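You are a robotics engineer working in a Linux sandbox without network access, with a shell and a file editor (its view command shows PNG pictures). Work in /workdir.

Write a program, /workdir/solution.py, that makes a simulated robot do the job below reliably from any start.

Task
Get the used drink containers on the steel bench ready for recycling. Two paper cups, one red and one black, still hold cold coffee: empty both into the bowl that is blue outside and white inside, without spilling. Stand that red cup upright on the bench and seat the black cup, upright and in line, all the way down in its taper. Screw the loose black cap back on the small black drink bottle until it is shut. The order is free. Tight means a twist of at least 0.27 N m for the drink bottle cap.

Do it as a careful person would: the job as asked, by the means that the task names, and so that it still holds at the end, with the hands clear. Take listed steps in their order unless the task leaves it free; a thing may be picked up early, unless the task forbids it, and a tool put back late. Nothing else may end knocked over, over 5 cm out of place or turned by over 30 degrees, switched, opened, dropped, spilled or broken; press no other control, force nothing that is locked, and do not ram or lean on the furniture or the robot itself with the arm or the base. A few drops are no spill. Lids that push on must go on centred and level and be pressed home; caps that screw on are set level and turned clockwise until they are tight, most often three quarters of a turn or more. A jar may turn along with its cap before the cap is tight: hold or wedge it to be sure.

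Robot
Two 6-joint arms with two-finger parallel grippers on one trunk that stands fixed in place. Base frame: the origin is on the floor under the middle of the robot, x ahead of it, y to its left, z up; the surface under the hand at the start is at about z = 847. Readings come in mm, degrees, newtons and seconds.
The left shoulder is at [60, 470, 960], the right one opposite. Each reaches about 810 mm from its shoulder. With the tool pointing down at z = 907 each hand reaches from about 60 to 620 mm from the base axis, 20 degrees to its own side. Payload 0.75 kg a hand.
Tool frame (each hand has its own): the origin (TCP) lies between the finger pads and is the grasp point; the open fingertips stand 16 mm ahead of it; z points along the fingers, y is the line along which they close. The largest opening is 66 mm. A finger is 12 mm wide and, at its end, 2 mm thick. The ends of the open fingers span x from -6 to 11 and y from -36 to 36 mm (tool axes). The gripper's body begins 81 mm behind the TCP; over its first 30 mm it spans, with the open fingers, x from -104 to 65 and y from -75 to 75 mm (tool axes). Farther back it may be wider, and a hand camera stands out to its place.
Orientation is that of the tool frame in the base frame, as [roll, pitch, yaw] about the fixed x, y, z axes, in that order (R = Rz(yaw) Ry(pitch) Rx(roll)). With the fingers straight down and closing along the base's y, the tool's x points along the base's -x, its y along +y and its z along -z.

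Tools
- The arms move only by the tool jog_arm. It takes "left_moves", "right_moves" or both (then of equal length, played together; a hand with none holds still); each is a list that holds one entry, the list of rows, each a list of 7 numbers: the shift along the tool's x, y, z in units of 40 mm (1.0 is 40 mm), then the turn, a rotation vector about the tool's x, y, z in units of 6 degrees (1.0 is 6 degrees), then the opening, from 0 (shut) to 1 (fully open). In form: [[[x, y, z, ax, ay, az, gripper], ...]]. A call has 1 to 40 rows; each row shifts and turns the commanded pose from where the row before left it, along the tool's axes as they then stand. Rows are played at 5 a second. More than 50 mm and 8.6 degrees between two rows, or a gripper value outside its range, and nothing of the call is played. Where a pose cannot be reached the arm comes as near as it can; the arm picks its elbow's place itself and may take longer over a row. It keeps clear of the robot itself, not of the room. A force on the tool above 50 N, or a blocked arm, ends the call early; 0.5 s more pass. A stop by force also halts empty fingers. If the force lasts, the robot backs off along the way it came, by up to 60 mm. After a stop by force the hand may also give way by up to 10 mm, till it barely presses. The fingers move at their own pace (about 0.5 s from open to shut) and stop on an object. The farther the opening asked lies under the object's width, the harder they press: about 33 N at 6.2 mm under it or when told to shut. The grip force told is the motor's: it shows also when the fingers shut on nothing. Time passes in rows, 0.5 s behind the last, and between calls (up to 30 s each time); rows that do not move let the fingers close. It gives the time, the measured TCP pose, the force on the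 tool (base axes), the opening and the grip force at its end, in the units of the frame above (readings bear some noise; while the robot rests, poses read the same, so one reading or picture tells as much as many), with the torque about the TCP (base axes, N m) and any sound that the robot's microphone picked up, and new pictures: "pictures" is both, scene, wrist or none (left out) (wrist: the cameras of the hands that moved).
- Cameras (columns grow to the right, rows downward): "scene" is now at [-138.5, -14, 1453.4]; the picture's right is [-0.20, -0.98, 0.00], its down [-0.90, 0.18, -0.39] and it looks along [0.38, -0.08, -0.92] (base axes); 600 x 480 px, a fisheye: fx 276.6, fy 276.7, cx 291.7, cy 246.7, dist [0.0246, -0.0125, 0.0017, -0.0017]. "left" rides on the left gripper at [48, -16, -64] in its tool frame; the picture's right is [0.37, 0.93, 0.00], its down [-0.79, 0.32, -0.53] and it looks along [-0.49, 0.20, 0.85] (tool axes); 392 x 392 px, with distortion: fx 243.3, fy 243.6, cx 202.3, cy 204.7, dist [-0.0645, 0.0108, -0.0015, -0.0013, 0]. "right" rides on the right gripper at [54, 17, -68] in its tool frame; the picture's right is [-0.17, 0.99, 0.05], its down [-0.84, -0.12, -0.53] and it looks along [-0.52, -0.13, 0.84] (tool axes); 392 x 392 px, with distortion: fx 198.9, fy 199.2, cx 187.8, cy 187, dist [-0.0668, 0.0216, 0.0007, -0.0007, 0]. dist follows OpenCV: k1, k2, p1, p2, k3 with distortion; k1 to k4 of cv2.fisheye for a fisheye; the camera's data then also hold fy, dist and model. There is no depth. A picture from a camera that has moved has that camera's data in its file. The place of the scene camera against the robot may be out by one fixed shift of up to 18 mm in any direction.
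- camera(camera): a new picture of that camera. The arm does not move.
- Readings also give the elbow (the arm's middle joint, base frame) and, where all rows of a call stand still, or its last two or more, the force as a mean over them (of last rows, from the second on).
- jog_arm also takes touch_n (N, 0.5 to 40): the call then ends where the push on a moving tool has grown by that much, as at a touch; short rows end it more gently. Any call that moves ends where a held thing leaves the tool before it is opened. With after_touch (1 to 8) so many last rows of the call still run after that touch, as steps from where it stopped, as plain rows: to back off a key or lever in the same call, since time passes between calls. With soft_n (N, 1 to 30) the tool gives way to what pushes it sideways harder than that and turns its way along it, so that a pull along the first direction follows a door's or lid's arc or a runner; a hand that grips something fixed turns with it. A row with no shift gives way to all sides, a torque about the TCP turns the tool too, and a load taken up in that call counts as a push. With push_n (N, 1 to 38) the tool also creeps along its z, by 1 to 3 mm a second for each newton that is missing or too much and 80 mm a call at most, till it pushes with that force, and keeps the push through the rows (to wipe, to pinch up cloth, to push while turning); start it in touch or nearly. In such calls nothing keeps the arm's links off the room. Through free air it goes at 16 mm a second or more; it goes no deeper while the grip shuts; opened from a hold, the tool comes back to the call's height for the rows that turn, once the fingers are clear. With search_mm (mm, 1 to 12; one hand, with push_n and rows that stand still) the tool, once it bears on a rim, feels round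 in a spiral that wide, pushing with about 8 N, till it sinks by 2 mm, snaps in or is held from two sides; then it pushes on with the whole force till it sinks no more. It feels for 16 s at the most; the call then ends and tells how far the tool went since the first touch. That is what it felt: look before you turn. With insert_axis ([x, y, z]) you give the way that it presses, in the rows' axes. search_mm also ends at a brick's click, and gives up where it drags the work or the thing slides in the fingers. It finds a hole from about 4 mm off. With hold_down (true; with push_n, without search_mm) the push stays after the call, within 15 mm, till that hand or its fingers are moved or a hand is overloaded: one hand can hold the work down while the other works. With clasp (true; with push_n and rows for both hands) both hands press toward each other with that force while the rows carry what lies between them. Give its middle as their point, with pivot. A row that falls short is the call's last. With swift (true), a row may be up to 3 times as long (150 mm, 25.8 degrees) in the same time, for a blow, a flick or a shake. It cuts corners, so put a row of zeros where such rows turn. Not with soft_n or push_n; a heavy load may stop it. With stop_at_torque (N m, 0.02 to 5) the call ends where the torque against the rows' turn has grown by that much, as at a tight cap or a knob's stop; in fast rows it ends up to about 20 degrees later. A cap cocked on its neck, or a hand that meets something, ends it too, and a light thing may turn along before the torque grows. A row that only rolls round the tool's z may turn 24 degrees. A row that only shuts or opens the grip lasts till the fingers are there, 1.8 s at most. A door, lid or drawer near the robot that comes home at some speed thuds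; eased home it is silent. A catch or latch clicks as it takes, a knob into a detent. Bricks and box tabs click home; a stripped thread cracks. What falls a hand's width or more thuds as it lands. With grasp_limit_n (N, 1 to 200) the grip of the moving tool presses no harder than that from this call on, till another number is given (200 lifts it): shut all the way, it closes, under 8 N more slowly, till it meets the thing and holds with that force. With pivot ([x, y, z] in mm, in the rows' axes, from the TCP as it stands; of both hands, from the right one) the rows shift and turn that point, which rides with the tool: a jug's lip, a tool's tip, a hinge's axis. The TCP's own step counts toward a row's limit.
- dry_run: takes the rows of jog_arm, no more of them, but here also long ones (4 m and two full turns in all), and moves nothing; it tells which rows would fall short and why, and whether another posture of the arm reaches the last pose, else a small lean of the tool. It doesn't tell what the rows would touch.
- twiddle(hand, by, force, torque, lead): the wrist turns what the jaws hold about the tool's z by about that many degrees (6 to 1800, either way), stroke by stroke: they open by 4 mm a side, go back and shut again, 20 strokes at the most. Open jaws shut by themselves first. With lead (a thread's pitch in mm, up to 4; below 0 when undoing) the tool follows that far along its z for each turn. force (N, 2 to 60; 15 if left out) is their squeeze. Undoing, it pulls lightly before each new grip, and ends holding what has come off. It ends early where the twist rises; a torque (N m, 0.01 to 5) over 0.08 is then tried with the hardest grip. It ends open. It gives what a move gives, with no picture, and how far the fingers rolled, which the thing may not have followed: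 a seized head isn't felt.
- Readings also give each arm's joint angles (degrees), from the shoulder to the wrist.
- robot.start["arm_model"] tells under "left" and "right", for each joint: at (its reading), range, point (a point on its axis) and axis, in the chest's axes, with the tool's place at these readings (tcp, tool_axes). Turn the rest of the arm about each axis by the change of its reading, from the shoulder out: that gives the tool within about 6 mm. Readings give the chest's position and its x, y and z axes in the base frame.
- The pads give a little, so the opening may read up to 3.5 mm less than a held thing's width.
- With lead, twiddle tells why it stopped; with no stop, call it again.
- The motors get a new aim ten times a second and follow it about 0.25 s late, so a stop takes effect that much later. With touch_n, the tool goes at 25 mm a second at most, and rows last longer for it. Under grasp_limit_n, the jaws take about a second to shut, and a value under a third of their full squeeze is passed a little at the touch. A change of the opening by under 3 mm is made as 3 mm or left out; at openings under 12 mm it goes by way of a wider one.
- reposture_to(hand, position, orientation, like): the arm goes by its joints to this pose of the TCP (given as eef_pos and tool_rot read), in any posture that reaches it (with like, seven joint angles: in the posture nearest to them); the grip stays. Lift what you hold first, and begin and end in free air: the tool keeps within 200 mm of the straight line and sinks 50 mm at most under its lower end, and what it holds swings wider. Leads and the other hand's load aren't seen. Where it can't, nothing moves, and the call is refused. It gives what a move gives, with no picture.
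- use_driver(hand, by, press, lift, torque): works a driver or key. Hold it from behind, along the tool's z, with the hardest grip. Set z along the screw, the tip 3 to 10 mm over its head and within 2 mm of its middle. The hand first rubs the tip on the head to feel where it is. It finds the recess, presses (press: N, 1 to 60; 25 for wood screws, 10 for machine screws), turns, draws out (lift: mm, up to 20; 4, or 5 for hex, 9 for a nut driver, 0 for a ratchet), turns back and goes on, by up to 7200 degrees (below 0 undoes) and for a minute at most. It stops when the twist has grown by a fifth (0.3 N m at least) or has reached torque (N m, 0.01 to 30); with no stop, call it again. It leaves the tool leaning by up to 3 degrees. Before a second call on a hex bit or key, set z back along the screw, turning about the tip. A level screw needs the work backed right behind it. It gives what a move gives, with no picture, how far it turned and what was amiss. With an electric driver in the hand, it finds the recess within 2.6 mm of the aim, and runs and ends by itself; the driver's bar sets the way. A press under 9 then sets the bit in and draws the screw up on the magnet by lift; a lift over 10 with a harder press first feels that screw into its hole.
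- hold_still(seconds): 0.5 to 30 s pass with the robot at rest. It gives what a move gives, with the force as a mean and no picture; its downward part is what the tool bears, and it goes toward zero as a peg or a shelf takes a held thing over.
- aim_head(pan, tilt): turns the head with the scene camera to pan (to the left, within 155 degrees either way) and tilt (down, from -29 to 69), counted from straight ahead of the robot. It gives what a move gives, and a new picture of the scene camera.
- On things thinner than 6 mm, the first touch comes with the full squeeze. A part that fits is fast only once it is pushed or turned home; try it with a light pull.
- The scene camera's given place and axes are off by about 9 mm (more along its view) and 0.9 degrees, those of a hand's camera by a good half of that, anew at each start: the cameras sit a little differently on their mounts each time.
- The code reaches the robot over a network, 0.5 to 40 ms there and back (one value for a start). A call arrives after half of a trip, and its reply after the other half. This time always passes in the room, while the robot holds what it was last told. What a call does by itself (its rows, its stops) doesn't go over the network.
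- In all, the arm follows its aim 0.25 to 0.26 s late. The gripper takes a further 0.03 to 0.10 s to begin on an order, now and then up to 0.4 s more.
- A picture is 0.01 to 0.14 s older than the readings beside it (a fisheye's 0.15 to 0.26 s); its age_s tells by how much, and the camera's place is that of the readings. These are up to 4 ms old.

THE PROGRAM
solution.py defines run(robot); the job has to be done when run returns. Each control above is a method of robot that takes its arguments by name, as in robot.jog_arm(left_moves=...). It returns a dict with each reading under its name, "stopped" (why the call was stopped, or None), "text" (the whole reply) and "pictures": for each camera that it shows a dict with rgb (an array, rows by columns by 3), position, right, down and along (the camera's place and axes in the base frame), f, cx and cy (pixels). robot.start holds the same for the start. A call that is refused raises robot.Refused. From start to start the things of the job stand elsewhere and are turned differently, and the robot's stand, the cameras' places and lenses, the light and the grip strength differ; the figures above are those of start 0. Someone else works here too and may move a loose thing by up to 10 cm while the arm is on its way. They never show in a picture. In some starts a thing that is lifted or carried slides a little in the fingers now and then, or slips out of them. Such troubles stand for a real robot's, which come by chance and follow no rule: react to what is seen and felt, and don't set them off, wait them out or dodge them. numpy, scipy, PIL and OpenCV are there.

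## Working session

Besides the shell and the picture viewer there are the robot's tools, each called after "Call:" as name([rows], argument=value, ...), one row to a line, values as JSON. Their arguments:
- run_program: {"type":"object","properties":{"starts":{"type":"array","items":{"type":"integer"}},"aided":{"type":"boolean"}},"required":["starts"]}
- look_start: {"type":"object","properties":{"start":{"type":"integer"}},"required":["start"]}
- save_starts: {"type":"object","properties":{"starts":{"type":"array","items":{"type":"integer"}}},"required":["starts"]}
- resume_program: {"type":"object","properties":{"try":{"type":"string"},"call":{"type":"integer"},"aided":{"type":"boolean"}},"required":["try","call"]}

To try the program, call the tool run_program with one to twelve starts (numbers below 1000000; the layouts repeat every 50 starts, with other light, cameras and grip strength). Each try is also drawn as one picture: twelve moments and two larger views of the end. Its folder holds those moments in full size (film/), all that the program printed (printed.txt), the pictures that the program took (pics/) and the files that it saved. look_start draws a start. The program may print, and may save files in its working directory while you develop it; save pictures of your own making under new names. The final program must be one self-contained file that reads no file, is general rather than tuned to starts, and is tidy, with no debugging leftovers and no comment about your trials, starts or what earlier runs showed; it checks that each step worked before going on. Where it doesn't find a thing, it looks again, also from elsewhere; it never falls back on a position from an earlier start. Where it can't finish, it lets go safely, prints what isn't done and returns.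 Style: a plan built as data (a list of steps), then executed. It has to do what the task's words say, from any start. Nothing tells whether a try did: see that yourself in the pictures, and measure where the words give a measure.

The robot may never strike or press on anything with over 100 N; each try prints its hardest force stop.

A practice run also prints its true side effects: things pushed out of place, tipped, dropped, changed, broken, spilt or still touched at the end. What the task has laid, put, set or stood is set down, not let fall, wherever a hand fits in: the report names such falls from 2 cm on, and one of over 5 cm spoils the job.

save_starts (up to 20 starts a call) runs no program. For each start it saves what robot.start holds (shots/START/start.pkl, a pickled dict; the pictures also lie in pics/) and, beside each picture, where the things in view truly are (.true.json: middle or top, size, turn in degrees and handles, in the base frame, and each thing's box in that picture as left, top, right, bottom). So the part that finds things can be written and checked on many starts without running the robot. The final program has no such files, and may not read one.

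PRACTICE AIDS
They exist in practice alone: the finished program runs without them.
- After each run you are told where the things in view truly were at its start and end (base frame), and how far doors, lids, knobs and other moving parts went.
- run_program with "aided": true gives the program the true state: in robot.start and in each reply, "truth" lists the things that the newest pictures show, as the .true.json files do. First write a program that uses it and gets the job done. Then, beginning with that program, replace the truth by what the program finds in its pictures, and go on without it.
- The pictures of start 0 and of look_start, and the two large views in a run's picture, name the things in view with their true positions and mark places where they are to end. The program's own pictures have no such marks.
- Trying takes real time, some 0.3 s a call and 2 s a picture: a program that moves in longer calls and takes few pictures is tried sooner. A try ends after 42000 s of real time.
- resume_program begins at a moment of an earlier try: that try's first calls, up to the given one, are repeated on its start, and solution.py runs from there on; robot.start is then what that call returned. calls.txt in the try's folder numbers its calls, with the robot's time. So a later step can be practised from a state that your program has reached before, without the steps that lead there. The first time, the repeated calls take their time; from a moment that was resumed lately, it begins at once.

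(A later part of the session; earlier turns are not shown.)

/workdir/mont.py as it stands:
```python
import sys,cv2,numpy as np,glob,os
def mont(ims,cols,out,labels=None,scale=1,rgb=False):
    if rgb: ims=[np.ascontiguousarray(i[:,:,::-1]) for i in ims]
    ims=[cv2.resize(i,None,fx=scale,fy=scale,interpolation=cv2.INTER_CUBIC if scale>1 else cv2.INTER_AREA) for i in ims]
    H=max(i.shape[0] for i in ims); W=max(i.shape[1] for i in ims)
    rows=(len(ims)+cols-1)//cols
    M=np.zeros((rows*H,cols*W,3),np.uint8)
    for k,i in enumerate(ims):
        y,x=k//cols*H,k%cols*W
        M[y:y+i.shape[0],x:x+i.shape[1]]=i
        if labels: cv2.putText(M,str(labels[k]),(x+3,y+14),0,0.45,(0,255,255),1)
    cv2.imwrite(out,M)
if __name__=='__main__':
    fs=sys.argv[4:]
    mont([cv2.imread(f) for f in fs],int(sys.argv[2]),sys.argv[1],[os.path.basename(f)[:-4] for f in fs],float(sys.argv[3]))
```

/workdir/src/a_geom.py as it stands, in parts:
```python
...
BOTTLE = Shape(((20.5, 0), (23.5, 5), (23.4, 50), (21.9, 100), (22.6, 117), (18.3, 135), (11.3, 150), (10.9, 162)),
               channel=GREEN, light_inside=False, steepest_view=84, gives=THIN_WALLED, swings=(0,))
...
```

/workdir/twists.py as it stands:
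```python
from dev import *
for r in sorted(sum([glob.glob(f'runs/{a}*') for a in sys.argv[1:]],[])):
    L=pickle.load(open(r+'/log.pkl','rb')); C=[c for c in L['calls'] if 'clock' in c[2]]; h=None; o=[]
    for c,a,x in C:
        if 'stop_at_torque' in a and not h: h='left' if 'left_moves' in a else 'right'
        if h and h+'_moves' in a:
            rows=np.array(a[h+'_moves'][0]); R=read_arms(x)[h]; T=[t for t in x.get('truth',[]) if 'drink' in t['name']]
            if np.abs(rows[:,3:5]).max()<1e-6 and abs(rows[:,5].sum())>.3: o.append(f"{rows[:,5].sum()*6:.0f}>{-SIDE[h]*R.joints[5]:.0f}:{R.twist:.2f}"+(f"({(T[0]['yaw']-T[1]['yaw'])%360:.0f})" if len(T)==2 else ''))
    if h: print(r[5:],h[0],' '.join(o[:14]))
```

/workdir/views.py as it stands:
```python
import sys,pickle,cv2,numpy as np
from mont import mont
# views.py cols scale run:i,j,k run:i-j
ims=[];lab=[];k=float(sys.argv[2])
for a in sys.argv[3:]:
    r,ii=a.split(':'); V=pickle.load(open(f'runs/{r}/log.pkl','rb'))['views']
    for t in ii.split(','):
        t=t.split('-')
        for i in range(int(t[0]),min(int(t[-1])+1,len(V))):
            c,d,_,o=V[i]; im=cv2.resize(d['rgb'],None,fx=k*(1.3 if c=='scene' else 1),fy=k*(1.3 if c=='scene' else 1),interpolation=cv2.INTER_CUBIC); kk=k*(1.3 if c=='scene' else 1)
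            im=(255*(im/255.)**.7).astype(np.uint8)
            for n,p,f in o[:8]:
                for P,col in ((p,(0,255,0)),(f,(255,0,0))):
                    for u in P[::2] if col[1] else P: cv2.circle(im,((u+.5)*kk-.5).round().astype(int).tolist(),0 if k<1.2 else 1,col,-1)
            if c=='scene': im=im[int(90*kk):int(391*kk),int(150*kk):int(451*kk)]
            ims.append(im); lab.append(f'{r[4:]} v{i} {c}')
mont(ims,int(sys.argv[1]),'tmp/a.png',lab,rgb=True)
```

```bash
cd /workdir && python3 views.py 2 2 031_start57:44,46 && cat src/b_vision.py
```

```text
# ---------------------------------------------------------------- pictures

class View:
    """One picture with its lens and the arms' readings. Points are given in the camera's frame."""

    def __init__(self, camera, data, readings):
        self.camera, self.data, self.readings = camera, data, readings
        self.planes = [np.ascontiguousarray(data["rgb"][:, :, c], np.float32) for c in range(3)]
        self.size = np.array(self.planes[0].shape[::-1])
        u, _, vt = np.linalg.svd(np.column_stack([data["right"], data["down"], data["along"]]))
        self.told = Pose(np.array(data["position"], float), u @ vt)

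    def pixels(self, points):
        d = self.data
        k = d["dist"]
        off_axis = np.hypot(points[..., 0], points[..., 1]) + 1e-9
        way = points[..., :2] / off_axis[..., None]
        angle = np.arctan2(off_axis, points[..., 2])
        if d["model"] == "fisheye":
            xy = way * (angle * np.polyval([k[3], k[2], k[1], k[0], 1], np.minimum(angle, 1.5) ** 2))[..., None]
        else:
            xy = way * np.tan(np.minimum(angle, 1.35))[..., None]
            x, y = xy[..., 0], xy[..., 1]
            rr = np.minimum(x * x + y * y, 3.0)
            xy = xy * np.polyval([k[4], k[1], k[0], 1], rr)[..., None] + np.stack(
                [2 * k[2] * x * y + k[3] * (rr + 2 * x * x), k[2] * (rr + 2 * y * y) + 2 * k[3] * x * y], -1)
        return xy * [d["f"], d["fy"]] + [d["cx"], d["cy"]]

    def normals(self, points, tangents):
        along = unit(self.pixels(points + 0.1 * tangents) - self.pixels(points))
        return np.stack([-along[:, 1], along[:, 0]], -1)

    def scale(self, point):
        """Pixels to the mm at a point."""
        return self.data["f"] / np.linalg.norm(point)

    def plain(self):
        """1 where the picture has no edges."""
        shade = np.log(cv2.GaussianBlur(sum(self.planes) / 3, (0, 0), 1.0) + 10)
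        return (cv2.morphologyEx(shade, cv2.MORPH_GRADIENT, np.ones((3, 3))) < 0.085).astype(np.float32)

    def wirework(self, mask):
        """1 on the largest patch that is dense with thin bright lines."""
        ridges = cv2.morphologyEx(np.log(np.min(self.planes, axis=0) + 40), cv2.MORPH_TOPHAT, np.ones((5, 5)))
        dense = cv2.blur(mask * (np.minimum(ridges, 0.2) - 0.063), (15, 15)) > 1e-4
        dense = cv2.morphologyEx(np.uint8(dense), cv2.MORPH_OPEN, cv2.getStructuringElement(cv2.MORPH_ELLIPSE, (13, 13)))
        patches, _ = cv2.findContours(dense, cv2.RETR_EXTERNAL, cv2.CHAIN_APPROX_SIMPLE)
        largest = [cv2.convexHull(patch) for patch in sorted(patches, key=cv2.contourArea)[-1:]]
        return cv2.fillPoly(np.zeros_like(mask), largest, 1)

    def open_mask(self, solids=(), balls=()):
        """1 where the picture isn't covered by one of these convex solids and balls."""
        mask = np.zeros(self.size[::-1], np.uint8)
        mask[3:-3, 3:-3] = 1
        for centre, radius in balls:
            if angle_between(centre, Z) < 70:
                cv2.circle(mask, self.pixels(centre).astype(int).tolist(), int(radius * self.scale(centre)), 0, -1)
        for corners in solids:
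            ahead = corners[corners[:, 2] > 3]
            if len(ahead) > 2:
                hull = cv2.convexHull(np.round(self.pixels(ahead)).astype(np.int32))
                cv2.fillConvexPoly(mask, hull, 0)
                cv2.polylines(mask, [hull], True, 0, 1 if self.camera == "scene" else 6)
        return mask.astype(np.float32)


def sample(plane, pixels):
    where = pixels.reshape(-1, pixels.shape[-2], 2).astype(np.float32)
    return cv2.remap(plane, where, None, cv2.INTER_LINEAR, borderMode=cv2.BORDER_REPLICATE).reshape(pixels.shape[:-1])


def contrast(plane, pixels, normals, apart):
    """From -1 to 1: how much lighter it is outside an outline than inside."""
    outside, inside = (sample(plane, pixels + s * apart * normals) + 10 for s in (1, -1))
    return np.clip(np.log(outside / inside) / 0.45, -1, 1)


def find_edges(plane, pixels, normals, reach):
    """The dark-to-light edge within reach along each normal, and whether there is one."""
    steps = np.arange(-reach - 1, reach + 1.01, 0.5)
    lines = pixels[:, None] + steps[None, :, None] * normals[:, None]
    beside = (normals[:, ::-1] * [1, -1])[:, None]
    shade = sum(sample(plane, lines + k * beside) for k in (-1, 0, 1)) / 3
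    rise = shade[:, 2:] - shade[:, :-2]
    strength = (2 * rise / (shade[:, 2:] + shade[:, :-2] + 30))[:, 1:-1]
    peak = (rise[:, 1:-1] >= rise[:, 2:]) & (rise[:, 1:-1] > rise[:, :-2]) & (strength > 0.09)
    merit = peak * np.minimum(strength, 0.3) * np.exp(-0.5 * (steps[2:-2] / reach) ** 2)
    best, rows = merit.argmax(1), np.arange(len(pixels))
    a, b, c = (rise[rows, best + k] for k in range(3))
    offset = steps[best + 2] + np.clip(0.25 * (a - c) / np.minimum(a - 2 * b + c, -1e-6), -0.5, 0.5)
    return pixels + offset[:, None] * normals, peak.any(1)


def best_shift(view, plane, mask, points, tangents, shifts, apart):
    """Among shifts of an outline, the one that the picture bears out best, and its score."""
    pixels = view.pixels(points + shifts[:, None])
    seen = sample(mask, pixels) > 0.5
    total = (contrast(plane, pixels, view.normals(points, tangents), apart) * seen).sum(1)
    scores = total / np.maximum(seen.sum(1), 0.6 * len(points))
    return shifts[scores.argmax()], scores.max()


@dataclass
class Fit:
    """A pose in the camera's frame, the covariance of its pivot and turn, and how well the edges agree."""
    pose: Pose
    covariance: np.ndarray
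    agreement: float
    seen: float


def fit_outline(view, plane, mask, outline, pose, pivot, prior, reaches):
    """Draw an outline onto the edges. prior is the covariance of the pivot's shift and of the turn about it."""
    stiffness = np.zeros((7, 7))
    stiffness[:6, :6], stiffness[6, 6] = np.linalg.inv(prior), 0.25 ** -2
    start, state = pose, np.zeros(7)
    for reach in reaches:
        own, tangents = outline(pose.inverse().p)
        pixels, normals = view.pixels(pose(own)), view.normals(pose(own), tangents @ pose.R.T)
        edges, found = find_edges(plane, pixels, normals, reach)
        seen = sample(mask, pixels) > 0.5
        usable = found & seen & (sample(mask, edges) > 0.5)
        noise = np.hypot(0.6, 0.5 * view.scale(pose(pivot)))
        for _ in range(3):
            points = pose(own)
            pixels = view.pixels(points)
            miss = ((pixels - edges) * normals).sum(1) + state[6]
            slope = np.column_stack([((view.pixels(points + 0.05 * e) - pixels) * normals).sum(1) / 0.05
                                     for e in np.eye(3)])
            J = np.column_stack([slope, np.radians(np.cross(points - pose(pivot), slope)), np.ones(len(own))])
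            weight = usable / (1 + (3 * miss / reach) ** 2) / noise ** 2
            H = J.T @ (J * weight[:, None]) + stiffness
            state -= np.linalg.solve(H, J.T @ (weight * miss) + stiffness @ state)
            pose = start.turned(turn(state[3:6]), start(pivot)).shifted(state[:3])
    agreeing = usable & (np.abs(miss) < 1.6 * noise)
    return Fit(pose, np.linalg.inv(H)[:6, :6], agreeing.sum() / max(seen.sum(), 1), seen.mean())


def fit_mount(view, plane, told_mount, gap):
    """Where the tool lies in its camera's frame, from the fingers' outline."""
    points, tangents = finger_edges(gap)
    tool, mask = told_mount.inverse(), view.open_mask()
    steps = np.arange(-15, 15.1, 1.25)
    shift, _ = best_shift(view, plane, mask, tool(points), tangents @ tool.R.T, grid(steps, steps, steps), 2.5)
    return fit_outline(view, plane, mask, lambda eye: (points, tangents), tool.shifted(shift), Z * FINGERTIP,
                       np.diag([4.0] * 3 + [0.3] * 3) ** 2, (6, 4, 3, 2))


def fit_thing(view, mask, shape, pose, spread, pinch=np.eye(3), play=1.0):
    """Look for a thing near a pose in the camera's frame.

    spread is the covariance of its place, pinch deforms it, and play scales how freely the fit may shift and lean.
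    """
    def outline(eye, count=80):
        return [v @ pinch for v in shape.outline(np.linalg.solve(pinch, eye), count)]

    middle = pose(shape.middle)
    scale, plane = view.scale(middle), view.planes[shape.channel]
    across = np.linalg.svd(middle[None])[2][1:]
    extent = np.minimum(3 * np.sqrt(np.diag(across @ spread @ across.T)) + 2, 70)
    step = max(1.5 / scale, extent.max() / 16)
    points, tangents = outline(pose.inverse().p, 48)
    shifts = grid(*(np.arange(-(e // step), e // step + 1) * step for e in extent)) @ across
    shift, _ = best_shift(view, plane, mask, pose(points), tangents @ pose.R.T, shifts, max(1.5, step * scale))
    prior = np.diag([3.0 * play] * 3 + [5.0 * play] * 3) ** 2
    prior[:3, :3] += 4 * spread
    widest = max(2.5, 3 * scale)
    return fit_outline(view, plane, mask, outline, pose.shifted(shift), shape.middle, prior,
                       np.geomspace(widest, max(2.0, scale), 4))


def colours(view, mask, points):
    pixels = view.pixels(points)
    return np.column_stack([sample(plane, pixels) for plane in view.planes])[sample(mask, pixels) > 0.5] + 5


def colours_within(view, mask, border):
    area = cv2.fillPoly(np.zeros(mask.shape, np.uint8), [np.round(view.pixels(border)).astype(np.int32)], 1)
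    return view.data["rgb"][cv2.erode(area, None) * mask > 0] + 5.0


def looks(view, mask, shape, pose):
    """Whether the colours suit a thing of this shape, and how red its outside is."""
    eye = pose.inverse().p
    border, _ = shape.outline(eye, 40)
    far = shape.surface(shape.height - 4, np.arctan2(-eye[1], -eye[0]) + np.linspace(-0.7, 0.7, 9)) * [0.93, 0.93, 1]
    far, halo = (colours(view, mask, pose(p)) for p in (far, border + unit(border - shape.middle) * 12))
    outside = colours_within(view, mask, pose(border))
    if min(len(outside), len(halo)) < 5:
        return False, 0.0
    ground = np.percentile(halo, 70, axis=0)
    outside, far = outside / ground, far / ground
    dark = np.median(outside[:, shape.channel]) < 0.62
    from_above = shape.light_inside and len(far) and eye[2] - shape.height > 0.3 * np.linalg.norm(eye)
    lined = not from_above or np.median(far) > 0.6
    blue = np.median(np.log(outside[:, BLUE] / outside[:, RED]))
    red = np.median(np.log(outside[:, RED] / outside[:, GREEN]))
    trace("looks", np.median(outside[:, shape.channel]), np.median(far) if from_above else 9, blue, red)  # DEV
    return dark and lined and (blue > 0.28) == (shape.channel == RED), float(red)


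def search_bench(view, mask, shape, camera, centre, reach):
    """Places round a centre where the picture shows such an outline, the likeliest first."""
    to_camera, hits = camera.inverse(), []
    for tile in centre + grid(*(np.arange(-r, r + 1, 48) for r in reach), [0]):
        pose = to_camera @ upright(tile)
        eye = pose.inverse().p
        if angle_between(pose(shape.middle), Z) > 65 or 90 - angle_between(eye, Z) > shape.steepest_view:
            continue
        step = 3 if shape.radius < 20 else 4
        offsets = np.arange(-24, 24, step)
        points, tangents = shape.outline(eye, 36)
        shift, score = best_shift(view, view.planes[shape.channel], mask, pose(points), tangents @ pose.R.T,
                                  grid(offsets, offsets, [0]) @ pose.R.T, max(1.5, 0.9 * step * view.scale(pose.p)))
        if score > 0.4:
            hits.append((score, camera(pose.p + shift)))
    return [place for _, place in sorted(hits, key=lambda hit: -hit[0])]
```

View /workdir/tmp/a.png

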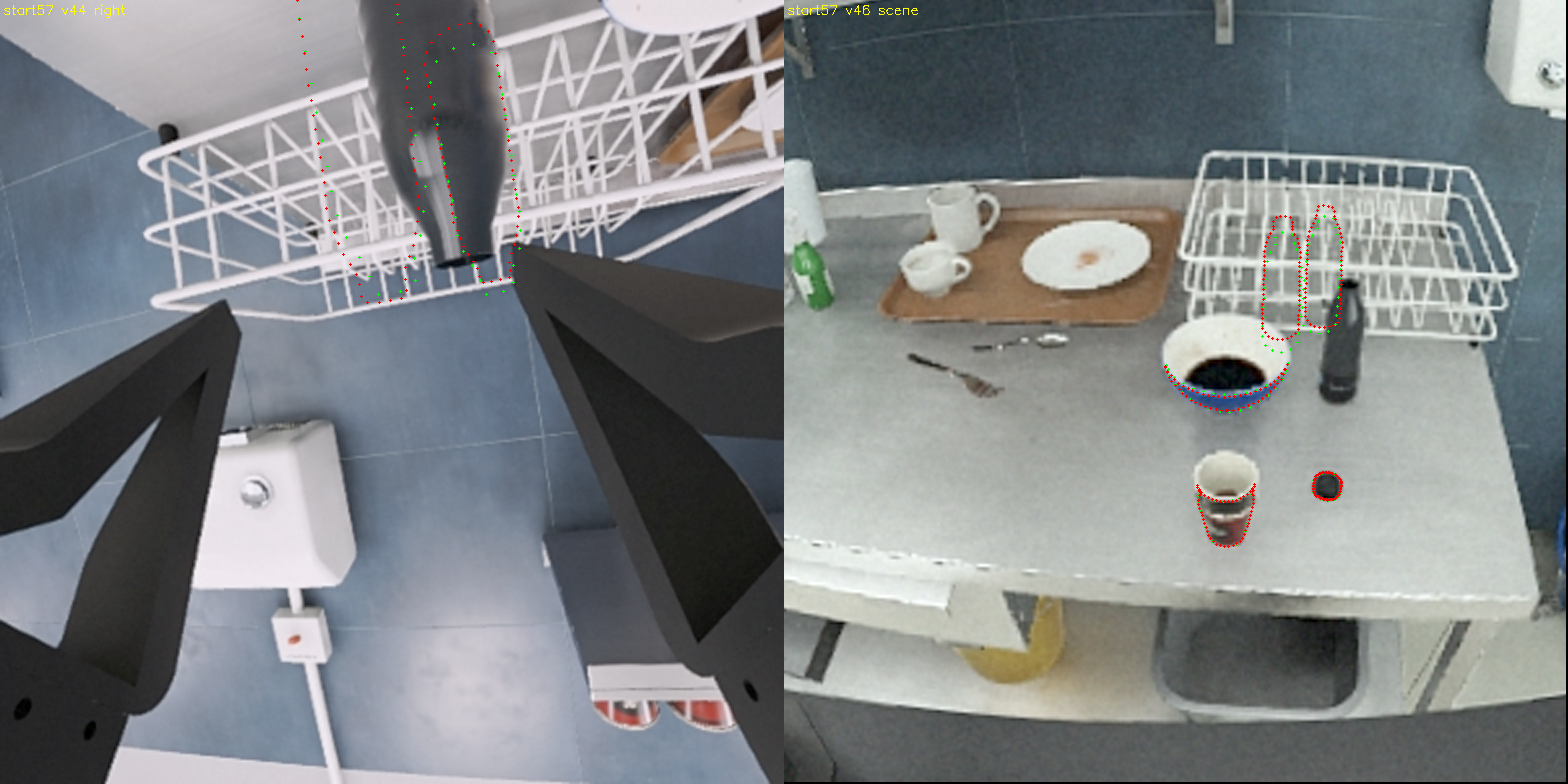

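```bash
cd /workdir && grep -n "STEP" runs/031_start34/out.txt | cut -c1-100; n=$(grep -n "seating" runs/031_start34/out.txt | head -1 | cut -d: -f1); tail -n +$n runs/031_start34/out.txt | grep -E "STEP|over|edge|turned|regrip|Trouble|mouth" | cut -c1-170 | head -40; python3 twists.py 031 | cut -c1-400 | head -30
```

```text
1:STEP 0 find the things
210:STEP 19 empty the red cup
283:STEP 51 stand the red cup on the bench
311:STEP 65 see that the red cup is empty
319:STEP 66 empty the black cup
374:STEP 91 put the black cup in the red one
399:STEP 103 press the black cup home
450:STEP 129 set the cap on the bottle
602:STEP 197 seating right
636:STEP 217 tighten the cap
886:STEP 446 tighten the cap
1184:STEP 698 tighten the cap
1387:STEP 827 stand the bottle near its old place
1460:STEP 867 check the result
STEP 197 seating right
    sight v64 right mouth ag 0.97 seen 0.95 chi 0 [ 3.6 -0.4 -0.3]  
    sight v65 right mouth ag 1.00 seen 0.76 chi 0 [ 3.2 -0.3  0.4]  
  over v66 TRUE cap-bottle [ 1.0  0.0 93.0] yaw -120.0 20.0 tilt 0 0 est err [6.6 2.6 1.2]
  edge 156.47 v67 TRUE cap-bottle [ 3.0  0.0 82.0] yaw -116.0 21.0 tilt 2 2 est err [8.6 2.6 1.2]
  turned 6.81 v68 TRUE cap-bottle [ 1.0 -2.0 80.0] yaw -117.0 -133.0 tilt 1 2 est err [6.6 0.6 1.2]
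STEP 217 tighten the cap
  regrip v69 TRUE cap-bottle [ 1.0 -2.0 80.0] yaw -116.0 -133.0 tilt 1 1 est err [11.1  1.9  1.2]
  regrip v100 TRUE cap-bottle [ 1.0 -3.0 78.0] yaw -166.0 -29.0 tilt 3 3 est err [15.1 -1.1  0.2]
  regrip v131 TRUE cap-bottle [ 2.0 -5.0 78.0] yaw 135.0 -89.0 tilt 4 4 est err [19.1 -1.1  0.2]
  regrip v162 TRUE cap-bottle [  0.0 -10.0  77.0] yaw 65.0 -155.0 tilt 7 7 est err [22.1 -3.1 -0.8]
 Trouble the fingers missed the cap
STEP 446 tighten the cap
  regrip v168 TRUE cap-bottle [-1.0  0.0 78.0] yaw 67.0 -153.0 tilt 0 0 est err [15.8 -2.2  1.4]
  regrip v199 TRUE cap-bottle [ 1.0 -2.0 79.0] yaw 7.0 143.0 tilt 2 2 est err [22.8 -4.2  1.4]
  regrip v230 TRUE cap-bottle [ 2.0 -4.0 78.0] yaw -54.0 82.0 tilt 4 4 est err [26.8 -5.2  0.4]
  regrip v261 TRUE cap-bottle [  2.0 -11.0  77.0] yaw -116.0 21.0 tilt 8 8 est err [33.8 -7.2 -0.6]
 Trouble the fingers missed the cap
STEP 698 tighten the cap
  regrip v277 TRUE cap-bottle [-1.0  0.0 78.0] yaw -113.0 23.0 tilt 0 0 est err [13.4 -2.3  1.8]
STEP 827 stand the bottle near its old place
STEP 867 check the result
031_start0 r 156>154:0.03(94) -309>-154:-0.00(95) 270>43:-0.17(291) 2>44:0.16(292) 2>46:0.18(294) 2>48:0.19(296) 2>50:0.22(298) 2>51:0.24(299) 2>54:0.25(300) 2>55:0.29(299) 2>57:0.32(300) 2>59:0.33(300) 2>61:0.40(299) 2>63:0.41(300)
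031_start20 r 155>154:0.05(203) -309>-155:-0.04(203) 270>47:-0.17(45) 2>48:0.13(46) 2>50:0.20(48) 2>51:0.34(49) 2>53:0.45(49)
031_start28 r 152>154:0.07(131) -309>-154:-0.05(131) 270>57:-0.06(339) 2>57:0.18(340) 2>58:0.50(340)
031_start29 r 155>155:0.05(95) -310>-154:-0.02(95) 270>52:0.07(300) 2>53:0.44(301)
031_start33 r 157>154:0.03(156) -310>-154:-0.06(155) 270>50:-0.05(357) 2>52:0.03(358) 2>53:0.27(359) 2>54:0.45(0)
031_start34 r 155>155:0.02(16) -310>-154:-0.03(17) 270>59:-0.10(218) 2>60:0.06(219) 2>62:0.12(221) 2>64:0.14(223) 2>65:0.23(224) 2>67:0.32(224) 2>69:0.29(224) 2>71:0.32(224) 2>74:0.18(223) 2>75:0.25(224) 2>77:0.23(224) 2>79:0.22(224)
031_start55 r 151>155:0.01(84) -310>-155:-0.04(84) 270>63:-0.03(290) 2>64:0.09(291) 2>66:0.08(293) 2>68:0.18(295) 2>69:0.39(295) 2>71:0.40(295) 2>73:0.40(295)
031_start59 l 153>155:0.06(105) -310>-154:-0.01(105) 270>54:-0.12(312) 2>54:0.23(312) 2>56:0.35(313) 2>58:0.21(312) 2>60:0.19(312) 2>62:0.17(312) 2>64:0.21(312) 2>66:0.25(312) 2>68:0.20(312) 2>70:0.23(312) 2>72:0.20(312) 2>74:0.28(312)
031_start61 l 156>154:0.05(190) -309>-154:0.02(190) 270>49:0.10(34) 2>50:0.39(34) 2>51:0.69(35)
031_start64 r 156>154:0.05(145) -310>-154:-0.04(146) 270>51:0.01(349) 2>51:0.30(349) 2>53:0.40(350)
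031_start71 r 158>155:0.01(19) -310>-154:-0.01(19) 270>52:-0.05(217) 2>53:0.10(218) 2>55:0.07(220) 2>56:0.27(221) 2>58:0.45(222)
```

```bash
cd /workdir && n=$(grep -n "set the cap" runs/031_start71/out.txt | head -1 | cut -d: -f1); tail -n +$n runs/031_start71/out.txt | grep -vE "bowl|red cup|settle" | cut -c1-150 | head -50
```

```text
STEP 136 set the cap on the bottle
  c137 picture v40 scene
    sight v40 scene bottle ag 1.00 seen 1.00 chi 0 [ 0.2 -0.1  0.5  0.1  0.1 -0.1]  
    sight v40 scene cap ag 1.00 seen 1.00 chi 0 [ 0.5  0.0  0.4 -2.4 -0.1  0.1]  
EXP moved bottle [73.6  0.9  0.0]
 shift 4.43 bottle right [375.0 -75.0 846.0]
  c138 t254 w3935/46  r 2r  z1155.9 F [ 0.1 -1.0  3.2] gap 66.00 0.10  
  c139 t258 w3983/46  r 14r  z1035.4 F [ -2.6 -13.2  -3.4] gap 66.00 0.00  
  c140 picture v41 right
    sight v41 right bottle ag 0.13 seen 0.79 chi 12 [12.1 -4.8 -2.9 -0.1  0.0 -1.5] UNSUITED MISS
    sight v41 right bottle ag 0.96 seen 1.00 chi 0 [-0.4  1.2  1.1 -0.5  0.1  0.3]  
    candidate bottle [ 490.6 -263.0  846.0] 0.46
    sight v41 right bottle ag 0.35 seen 0.90 chi 9 [ 0.5 12.4  2.7  0.3 -0.1  0.6]  MISS
  c141 picture v42 scene
  c142 t260 w4013/46  r 6r  z1034.3 F [ -7.1 -13.7  -3.0] gap 66.00 0.00  
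  c143 picture v43 right
    sight v43 right bottle ag 0.97 seen 0.82 chi 0 [ 0.0  1.0 -3.7  0.0 -0.0  0.2]  
  c144 t261 w4035/46  r 5r  z992.9 F [0.3 2.9 5.6] gap 66.00 0.00  
  c145 picture v44 right
    sight v44 right bottle ag 0.83 seen 0.80 chi 1 [ 0.2  0.6 -2.2 -1.1  0.3  0.2]  
  c146 t264 w4069/46  r 10r  z970.6 F [1.6 3.4 5.4] gap 66.00 0.00  
  c147 t265 w4080/46  r 1r  z969.2 F [0.7 2.8 5.2] gap 66.00 0.10  
  c148 t266 w4090/46  r 1r  z969.3 F [ -9.0 -10.9  -0.1] gap 66.00 0.00  
  c149 t266 w4098/46  r 1r  z970.7 F [-10.0 -11.9  -0.6] gap 66.00 0.10  
  c150 t267 w4109/46  r 1r  z972.4 F [-0.7 -0.3 -8.5] gap 66.00 0.00  
  c151 t268 w4119/46  r 1r  z973.6 F [11.8 12.0 -3.8] gap 66.00 0.00  
  c152 t268 w4128/46  r 1r  z973.5 F [ 8.7  9.1 -2.4] gap 66.00 0.00  
  c153 t269 w4137/46  r 1r  z970.8 F [1.6 2.1 5.1] gap 66.00 0.10  
  c154 picture v45 right
    sight v45 right bottle ag 0.78 seen 0.80 chi 1 [ 0.7  1.0 -0.2  2.1 -0.5 -0.3]  
  c155 t272 w4172/46  r 10r  z948.2 F [-4.1 -2.5  2.6] gap 66.00 0.10  
  c156 t272 w4182/46  r 1r  z949.6 F [-10.5 -10.7  -0.2] gap 66.00 0.10  
  c157 picture v46 right
    sight v46 right bottle ag 0.69 seen 0.78 chi 0 [ 0.3 -0.7  0.2 -0.4  0.1 -0.2]  
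  c158 t273 w4192/47  r 1r  z948.2 F [ -9.0 -10.9   1.1] gap 66.00 0.00  
  c159 t274 w4201/47  r 1r  z950.0 F [ 4.4  4.2 -6.2] gap 66.00 0.10  
  c160 t276 w4233/47  r 2r {'grasp_limit_n': 7} z952.0 F [ 1.2 -1.4 -1.0] gap 45.20 4.20  
  c161 t278 w4253/47  r 5r  z963.1 F [ 0.3 -1.1 -8.7] gap 45.20 4.30  
  c162 picture v47 right
    sight v47 right bottle ag 0.65 seen 0.61 chi -0 [ 1.5  0.8  1.0  0.2 -0.4 -0.3]  
  c163 t284 w4337/47  r 25r  z968.3 F [ -6.1 -15.9  -0.2] gap 45.20 4.40  
  c164 picture v48 right
    sight v48 right bottle ag 0.76 seen 0.64 chi -0 [ 1.4 -0.2 -0.5 -0.0  0.7  0.0]  
    sight v48 right cap ag 1.00 seen 1.00 chi 1 [ 0.8  1.0 -0.5  1.0 -0.2  0.4]  
  c165 t286 w4357/47  r 5r  z957.6 F [-0.4  3.4  5.8] gap 45.20 4.30  
  c166 t286 w4365/47  r 1r  z954.2 F [-0.6  3.9  4.9] gap 45.20 4.40  
 touch 4 3.11
  c167 t287 w4374/47  r 1r  z950.8 F [0.7 3.7 5.4] gap 45.20 4.70  
 touch 7 6.46
  c168 t288 w4383/47  r 1r  z950.2 F [-0.9  2.0  8.3] gap 45.20 4.60  
```

```bash
cd /workdir && cat twists.py; for s in 34 59; do echo == $s; n=$(grep -n "STEP.*tighten" runs/031_start$s/out.txt | head -1 | cut -d: -f1); tail -n +$n runs/031_start$s/out.txt | awk '/twist/{printf "%s/%s/%s,%s ", $3, $4, $(NF-11), $(NF-10); next} /grasp_limit|Trouble|STEP/{print ""; print substr($0,1,130)}' | cut -c1-700 | head -40; done
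```

```text
from dev import *
for r in sorted(sum([glob.glob(f'runs/{a}*') for a in sys.argv[1:]],[])):
    L=pickle.load(open(r+'/log.pkl','rb')); C=[c for c in L['calls'] if 'clock' in c[2]]; h=None; o=[]
    for c,a,x in C:
        if 'stop_at_torque' in a and not h: h='left' if 'left_moves' in a else 'right'
        if h and h+'_moves' in a:
            rows=np.array(a[h+'_moves'][0]); R=read_arms(x)[h]; T=[t for t in x.get('truth',[]) if 'drink' in t['name']]
            if np.abs(rows[:,3:5]).max()<1e-6 and abs(rows[:,5].sum())>.3: o.append(f"{rows[:,5].sum()*6:.0f}>{-SIDE[h]*R.joints[5]:.0f}:{R.twist:.2f}"+(f"({(T[0]['yaw']-T[1]['yaw'])%360:.0f})" if len(T)==2 else ''))
    if h: print(r[5:],h[0],' '.join(o[:14]))
== 34

STEP 217 tighten the cap

  c218 t358 w1954/37  l 2r {'grasp_limit_n': 16} z936.7 F [-0.2 -0.3  1.9] gap 41.90 7.90  

  c230 t376 w1997/37  r 2r {'grasp_limit_n': 18} z1013.2 F [-2.8 -4.0  0.8] gap 29.30 16.10  
-0.10/41.30/yaw,-124.0 0.06/42.00/yaw,-124.0 0.12/41.90/yaw,-124.0 0.14/41.90/yaw,-124.0 0.23/41.90/yaw,-124.0 0.32/41.90/yaw,-126.0 0.29/41.90/yaw,-128.0 0.32/42.00/yaw,-129.0 0.18/41.60/yaw,-132.0 0.25/41.60/yaw,-133.0 0.23/41.40/yaw,-135.0 0.22/41.40/yaw,-137.0 0.25/41.30/yaw,-139.0 0.23/41.30/78.0],yaw 0.21/41.20/78.0],yaw 0.25/41.20/78.0],yaw 0.28/41.30/78.0],yaw 0.28/41.20/78.0],yaw 0.34/41.40/78.0],yaw 0.37/41.40/78.0],yaw 0.34/41.40/78.0],yaw 0.35/41.40/78.0],yaw 0.38/41.40/78.0],yaw 0.34/41.60/78.0],yaw 0.22/41.20/78.0],yaw 0.33/41.00/78.0],yaw 0.33/41.00/78.0],yaw 0.31/41.00/78.0],yaw 0.31/41.20/78.0],yaw 0.33/41.20/78.0],yaw 
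  c296 t418 w2129/37  r 2r {'grasp_limit_n': 22} z1016.4 F [-4.0 -2.1  0.3] gap 29.50 19.60  
-0.13/41.40/78.0],yaw 0.08/41.40/78.0],yaw 0.10/41.40/78.0],yaw 0.16/41.40/78.0],yaw 0.15/41.40/78.0],yaw 0.23/41.20/78.0],yaw 0.17/41.20/78.0],yaw 0.17/41.00/78.0],yaw 0.09/40.90/78.0],yaw 0.23/40.90/79.0],yaw 0.23/40.90/79.0],yaw 0.21/40.90/79.0],yaw 0.19/40.90/79.0],yaw 0.20/41.20/79.0],yaw 0.19/41.00/79.0],yaw 0.20/41.00/79.0],yaw 0.33/41.20/79.0],yaw 0.30/41.20/79.0],yaw 0.36/41.30/79.0],yaw 0.29/41.30/79.0],yaw 0.22/41.30/79.0],yaw 0.27/41.40/79.0],yaw 0.28/41.40/79.0],yaw 0.29/41.40/79.0],yaw 0.21/41.30/79.0],yaw 0.19/41.30/78.0],yaw 0.25/41.20/78.0],yaw 0.19/40.90/78.0],yaw 0.24/40.90/78.0],yaw 0.24/40.90/78.0],yaw 
  c370 t452 w2238/38  r 2r {'grasp_limit_n': 28} z1013.0 F [-10.5 -10.0  -0.1] gap 28.40 24.60  
-0.09/41.20/78.0],yaw 0.11/41.20/78.0],yaw 0.13/41.20/78.0],yaw 0.18/41.20/78.0],yaw 0.21/41.00/78.0],yaw 0.09/40.90/78.0],yaw 0.17/40.90/78.0],yaw 0.21/40.70/78.0],yaw 0.19/40.70/78.0],yaw 0.18/40.70/78.0],yaw 0.22/40.60/78.0],yaw 0.03/41.30/78.0],yaw 0.01/40.90/78.0],yaw 0.13/40.70/78.0],yaw 0.11/40.70/78.0],yaw 0.12/40.70/78.0],yaw 0.12/40.70/78.0],yaw 0.14/40.70/78.0],yaw 0.16/40.70/79.0],yaw 0.16/40.70/78.0],yaw 0.17/40.70/79.0],yaw 0.20/40.90/79.0],yaw 0.21/40.90/79.0],yaw 0.16/41.00/79.0],yaw 0.14/40.70/79.0],yaw 0.20/41.00/78.0],yaw 0.13/40.70/78.0],yaw 0.14/40.70/78.0],yaw 0.12/40.70/78.0],yaw 0.11/40.60/78.0],yaw 
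  c437 t484 w2332/38  r 2r {'grasp_limit_n': 34} z1015.9 F [-11.7 -12.8  -0.1] gap 23.00 33.60  

 Trouble the fingers missed the cap

STEP 446 tighten the cap

  c467 t533 w2405/40  l 2r {'grasp_limit_n': 7} z939.5 F [  4.7 -23.8  -2.7] gap 43.10 4.40  

  c476 t542 w2420/40  l 2r {'grasp_limit_n': 16} z939.5 F [  5.6 -23.6  -1.9] gap 41.40 9.50  

  c480 t550 w2433/40  r 2r {'grasp_limit_n': 18} z1017.0 F [11.7 13.8  1.6] gap 29.50 16.30  
-0.11/41.30/78.0],yaw 0.14/41.30/78.0],yaw 0.19/41.40/78.0],yaw 0.28/41.40/78.0],yaw 0.24/41.40/78.0],yaw 0.18/41.40/78.0],yaw 0.18/41.20/78.0],yaw 0.27/41.20/78.0],yaw 0.27/41.30/78.0],yaw 0.23/41.30/78.0],yaw 0.23/41.30/78.0],yaw 0.22/41.20/78.0],yaw 0.28/41.20/78.0],yaw 0.24/41.20/78.0],yaw 0.23/41.20/78.0],yaw 0.27/41.20/78.0],yaw 0.25/41.20/78.0],yaw 0.31/41.30/78.0],yaw 0.29/41.30/78.0],yaw 0.35/41.40/78.0],yaw 0.32/41.40/78.0],yaw 0.17/40.90/78.0],yaw 0.25/40.70/78.0],yaw 0.37/40.90/78.0],yaw 0.32/41.00/78.0],yaw 0.31/41.20/78.0],yaw 0.32/41.20/78.0],yaw 0.34/41.30/78.0],yaw 0.35/41.30/78.0],yaw 0.34/41.30/78.0],yaw 
  c548 t581 w2521/40  r 2r {'grasp_limit_n': 22} z1014.5 F [ 7.3 10.2 11.5] gap 29.30 19.30  
-0.06/40.90/79.0],yaw 0.11/41.00/79.0],yaw 0.10/41.00/79.0],yaw 0.10/41.00/79.0],yaw 0.10/40.90/79.0],yaw 0.14/40.70/79.0],yaw 0.21/40.70/78.0],yaw 0.24/40.70/78.0],yaw 0.18/40.70/78.0],yaw 0.20/40.70/78.0],yaw 0.23/40.70/78.0],yaw 0.15/40.70/78.0],yaw 0.26/40.70/78.0],yaw 0.28/41.00/78.0],yaw 0.29/41.00/78.0],yaw 0.27/41.20/78.0],yaw 0.27/41.20/78.0],yaw 0.27/41.20/78.0],yaw 0.20/41.20/78.0],yaw 0.24/41.20/78.0],yaw 0.25/41.20/78.0],yaw 0.19/41.00/78.0],yaw 0.17/40.90/78.0],yaw 0.19/40.70/78.0],yaw 0.20/40.70/78.0],yaw 0.22/40.70/78.0],yaw 0.22/40.70/78.0],yaw 0.20/40.70/78.0],yaw 0.16/40.70/78.0],yaw 0.16/40.60/78.0],yaw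 
  c615 t611 w2606/41  r 2r {'grasp_limit_n': 28} z1017.6 F [-9.7 -9.4  0.0] gap 27.90 25.20  
-0.08/40.50/78.0],yaw 0.12/40.60/78.0],yaw 0.19/40.60/78.0],yaw 0.25/40.60/78.0],yaw 0.23/40.70/78.0],yaw 0.21/40.70/78.0],yaw 0.22/40.70/78.0],yaw 0.13/40.60/78.0],yaw 0.16/40.50/78.0],yaw 0.16/40.50/78.0],yaw 0.03/41.20/78.0],yaw 0.12/40.90/78.0],yaw 0.11/40.70/78.0],yaw 0.11/40.70/78.0],yaw 0.14/40.70/78.0],yaw 0.12/40.70/78.0],yaw 0.15/40.70/78.0],yaw 0.09/40.70/78.0],yaw 0.09/40.70/78.0],yaw 0.13/40.70/yaw,-89.0 0.19/40.70/yaw,-90.0 0.17/40.70/yaw,-91.0 0.21/40.70/yaw,-93.0 0.20/40.70/yaw,-94.0 0.20/40.90/yaw,-96.0 0.21/40.90/yaw,-97.0 0.17/40.90/yaw,-100.0 0.24/40.90/yaw,-101.0 0.19/40.90/yaw,-103.0 0.20/40.70/yaw,-105.0 
  c689 t646 w2702/41  r 2r {'grasp_limit_n': 34} z1015.8 F [4.7 7.3 8.5] gap 21.10 32.80  

 Trouble the fingers missed the cap

STEP 698 tighten the cap

  c751 t726 w2807/44  l 2r {'grasp_limit_n': 7} z938.9 F [  2.5 -11.1  -1.1] gap 42.80 7.80  

  c760 t734 w2820/44  l 2r {'grasp_limit_n': 16} z939.1 F [  2.5 -13.5  -0.7] gap 41.60 10.00  

  c766 t744 w2836/44  r 2r {'grasp_limit_n': 18} z1016.3 F [-6.1 -6.5  0.3] gap 29.70 15.50  
-0.12/41.30/78.0],yaw 0.08/41.30/78.0],yaw 0.16/41.30/78.0],yaw 0.11/41.30/78.0],yaw 0.27/41.30/78.0],yaw 0.28/41.40/78.0],yaw 0.25/41.40/78.0],yaw 0.30/41.40/78.0],yaw 0.33/41.40/78.0],yaw 0.31/41.40/78.0],yaw 0.36/41.60/78.0],yaw 0.32/41.70/78.0],yaw 0.22/41.30/78.0],yaw 0.26/41.20/78.0],yaw 0.28/41.20/78.0],yaw 0.21/41.40/78.0],yaw 0.25/41.40/78.0],yaw 0.22/41.40/78.0],yaw 0.25/41.40/78.0],yaw 0.29/41.40/78.0],yaw 0.34/41.40/78.0],yaw 0.37/41.40/78.0],yaw 0.39/41.40/78.0],yaw 0.37/41.60/78.0],yaw 0.38/41.60/78.0],yaw 0.39/41.60/78.0],yaw 0.35/41.60/78.0],yaw 0.40/41.60/78.0],yaw 
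STEP 827 stand the bottle near its old place
== 59

STEP 331 tighten the cap

  c332 t485 w2285/44  r 2r {'grasp_limit_n': 16} z960.1 F [ 2.7  7.7 -1.2] gap 40.90 7.40  

  c337 t498 w2308/44  l 2r {'grasp_limit_n': 18} z1029.8 F [ 2.5 -1.0  4.4] gap 29.30 15.60  
-0.12/40.90/78.0],yaw 0.23/40.90/78.0],yaw 0.35/41.00/78.0],yaw 0.21/41.20/78.0],yaw 0.19/40.90/78.0],yaw 0.17/40.90/78.0],yaw 0.21/40.90/78.0],yaw 0.25/40.70/78.0],yaw 0.20/40.70/78.0],yaw 0.23/40.70/78.0],yaw 0.20/40.70/78.0],yaw 0.28/40.50/78.0],yaw 0.28/40.90/78.0],yaw 0.26/40.90/78.0],yaw 0.34/40.90/78.0],yaw 0.36/40.90/78.0],yaw 0.42/41.00/78.0],yaw 
STEP 376 stand the bottle near its old place

  c397 t557 w2413/46  r 2r {'grasp_limit_n': 7} z958.6 F [-3.8 -8.1  1.7] gap 42.60 4.90  

STEP 410 check the result
```

```bash
cd /workdir
cp exp_tail.py exp_moves.py
grep -h "candidate" runs/031_*/out.txt runs/030_*/out.txt | awk '{print $2, $NF}' | sed 's/black/cup/; s/red/cup/' | sort | awk '{a[$1]=a[$1]" "$2} END{for(k in a) print k, a[k]}'; echo; for r in runs/030_*; do n=$(grep -n "STEP.*empty the red" $r/out.txt | head -1 | cut -d: -f1); echo $r $(tail -n +$n $r/out.txt | grep MISS | awk '{print $2,$3,$4}' | uniq | tr '\n' ';'); done; grep -n "study" src/*.py | cut -c1-150
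```

```text
cap  0.02 0.02 0.02 0.02 0.04 0.04 0.04 0.04 0.04 0.05 0.06 0.06 0.07 0.07 0.09 0.09 0.11 0.11 0.11 0.11 0.12 0.12 0.15 0.15 0.16 0.17 0.19 0.19 0.20 0.20 0.27 0.28 0.31 0.31 0.32 0.32 0.34 0.35 0.39 0.39 0.41 0.44 0.45 0.46 0.50 0.50 0.50 0.50 0.51 0.51 0.52 0.56 0.57 0.59 0.60 0.60 0.61 0.61 0.61 0.62 0.64 0.76 0.80 0.82 0.86 0.88 0.90 0.97 1.02 1.17 1.38 2.26 2.50 2.50 2.50 2.50 2.64 2.70 3.00 3.00 3.00 3.11 3.20 3.29 3.37 3.50 3.53 3.71 3.73 3.73 3.81 3.81 3.82 3.86 4.00 4.00 4.06 4.06
cup  0.07 0.07 0.09 0.10 0.18 0.26 0.26 0.27 0.27 0.27 0.27 0.29 0.29 0.29 0.29 0.29 0.29 0.29 0.29 0.30 0.30 0.30 0.30 0.30 0.30 0.30 0.30 0.30 0.31 0.31 0.31 0.31 0.31 0.31 0.31 0.31 0.31 0.31 0.32 0.32 0.32 0.32 0.32 0.32 0.32 0.32 0.34 0.34 0.34 0.34 0.34 0.34 0.34 0.34 0.34 0.34 0.34 0.34 0.35 0.35 0.35 0.35 0.35 0.35 0.35 0.35 0.35 0.35 0.35 0.35 0.35 0.35 0.36 0.36 0.36 0.36 0.36 0.36 0.36 0.36 0.36 0.36 0.36 0.36 0.36 0.36 0.36 0.37 0.37 0.37 0.37 0.37 0.37 0.37 0.37 0.37 0.37 0.37 0.37 0.37 0.37 0.37 0.37 0.37 0.39 0.39 0.39 0.39 0.39 0.39 0.39 0.40 0.40 0.40 0.41 0.44 0.44
bowl  0.09 0.22 0.24 0.26 0.31 0.32 0.34 0.34 0.34 0.34 0.35 0.35 0.36 0.36 0.36 0.36 0.36 0.36 0.36 0.37 0.37 0.37 0.37 0.37 0.37 0.37 0.37 0.38 0.39 0.39 0.39 0.40
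bottle  0.04 0.05 0.06 0.06 0.06 0.07 0.12 0.16 0.16 0.17 0.17 0.27 0.34 0.34 0.34 0.34 0.37 0.42 0.44 0.44 0.45 0.45 0.45 0.46 0.46 0.47 0.47 0.47 0.47 0.47 0.47 0.47 0.47 0.47 0.47 0.47 0.47 0.49 0.49 0.49 0.49 0.49 0.49 0.49 0.49 0.49 0.49 0.50 0.50 0.50 0.50 0.50 0.50 0.50 0.50 0.50 0.50 0.50 0.50 0.50 0.50 0.50 0.50 0.50 0.50 0.50 0.50 0.50 0.50 0.50 0.50 0.50 0.50 0.50 0.50 0.50 0.50 0.50

runs/030_start18 v14 left cap;v26 left cap;
runs/030_start19 v52 right red;
runs/030_start23
runs/030_start24 v49 right cap;v53 right cap;v57 right cap;v61 right cap;
runs/030_start25 v10 left bottle;v11 left bottle;v27 left bowl;v36 left bowl;
runs/030_start26
runs/030_start36
runs/030_start37
runs/030_start38 v19 left cap;v38 left cap;
runs/030_start39
runs/030_start52
runs/030_start58 v27 left cap;v35 left bowl;v59 right bottle;
src/c_world.py:231:    def study(self, view):
src/e_rig.py:45:        return self.world.study(self.picture(camera))
src/e_rig.py:72:        world.study(overview)
src/f_skills.py:132:        world.study(view)
src/g_cups.py:192:    spacing = world.rim_spacing(view) if "red cup" in world.study(view) else np.inf
src/i_plan.py:25:    unseen = set(world.standing) - set(world.study(overview))
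src/i_plan.py:28:            unseen -= {name for view in rig.pictures_from_lookouts(hand) for name in world.study(view)}
```

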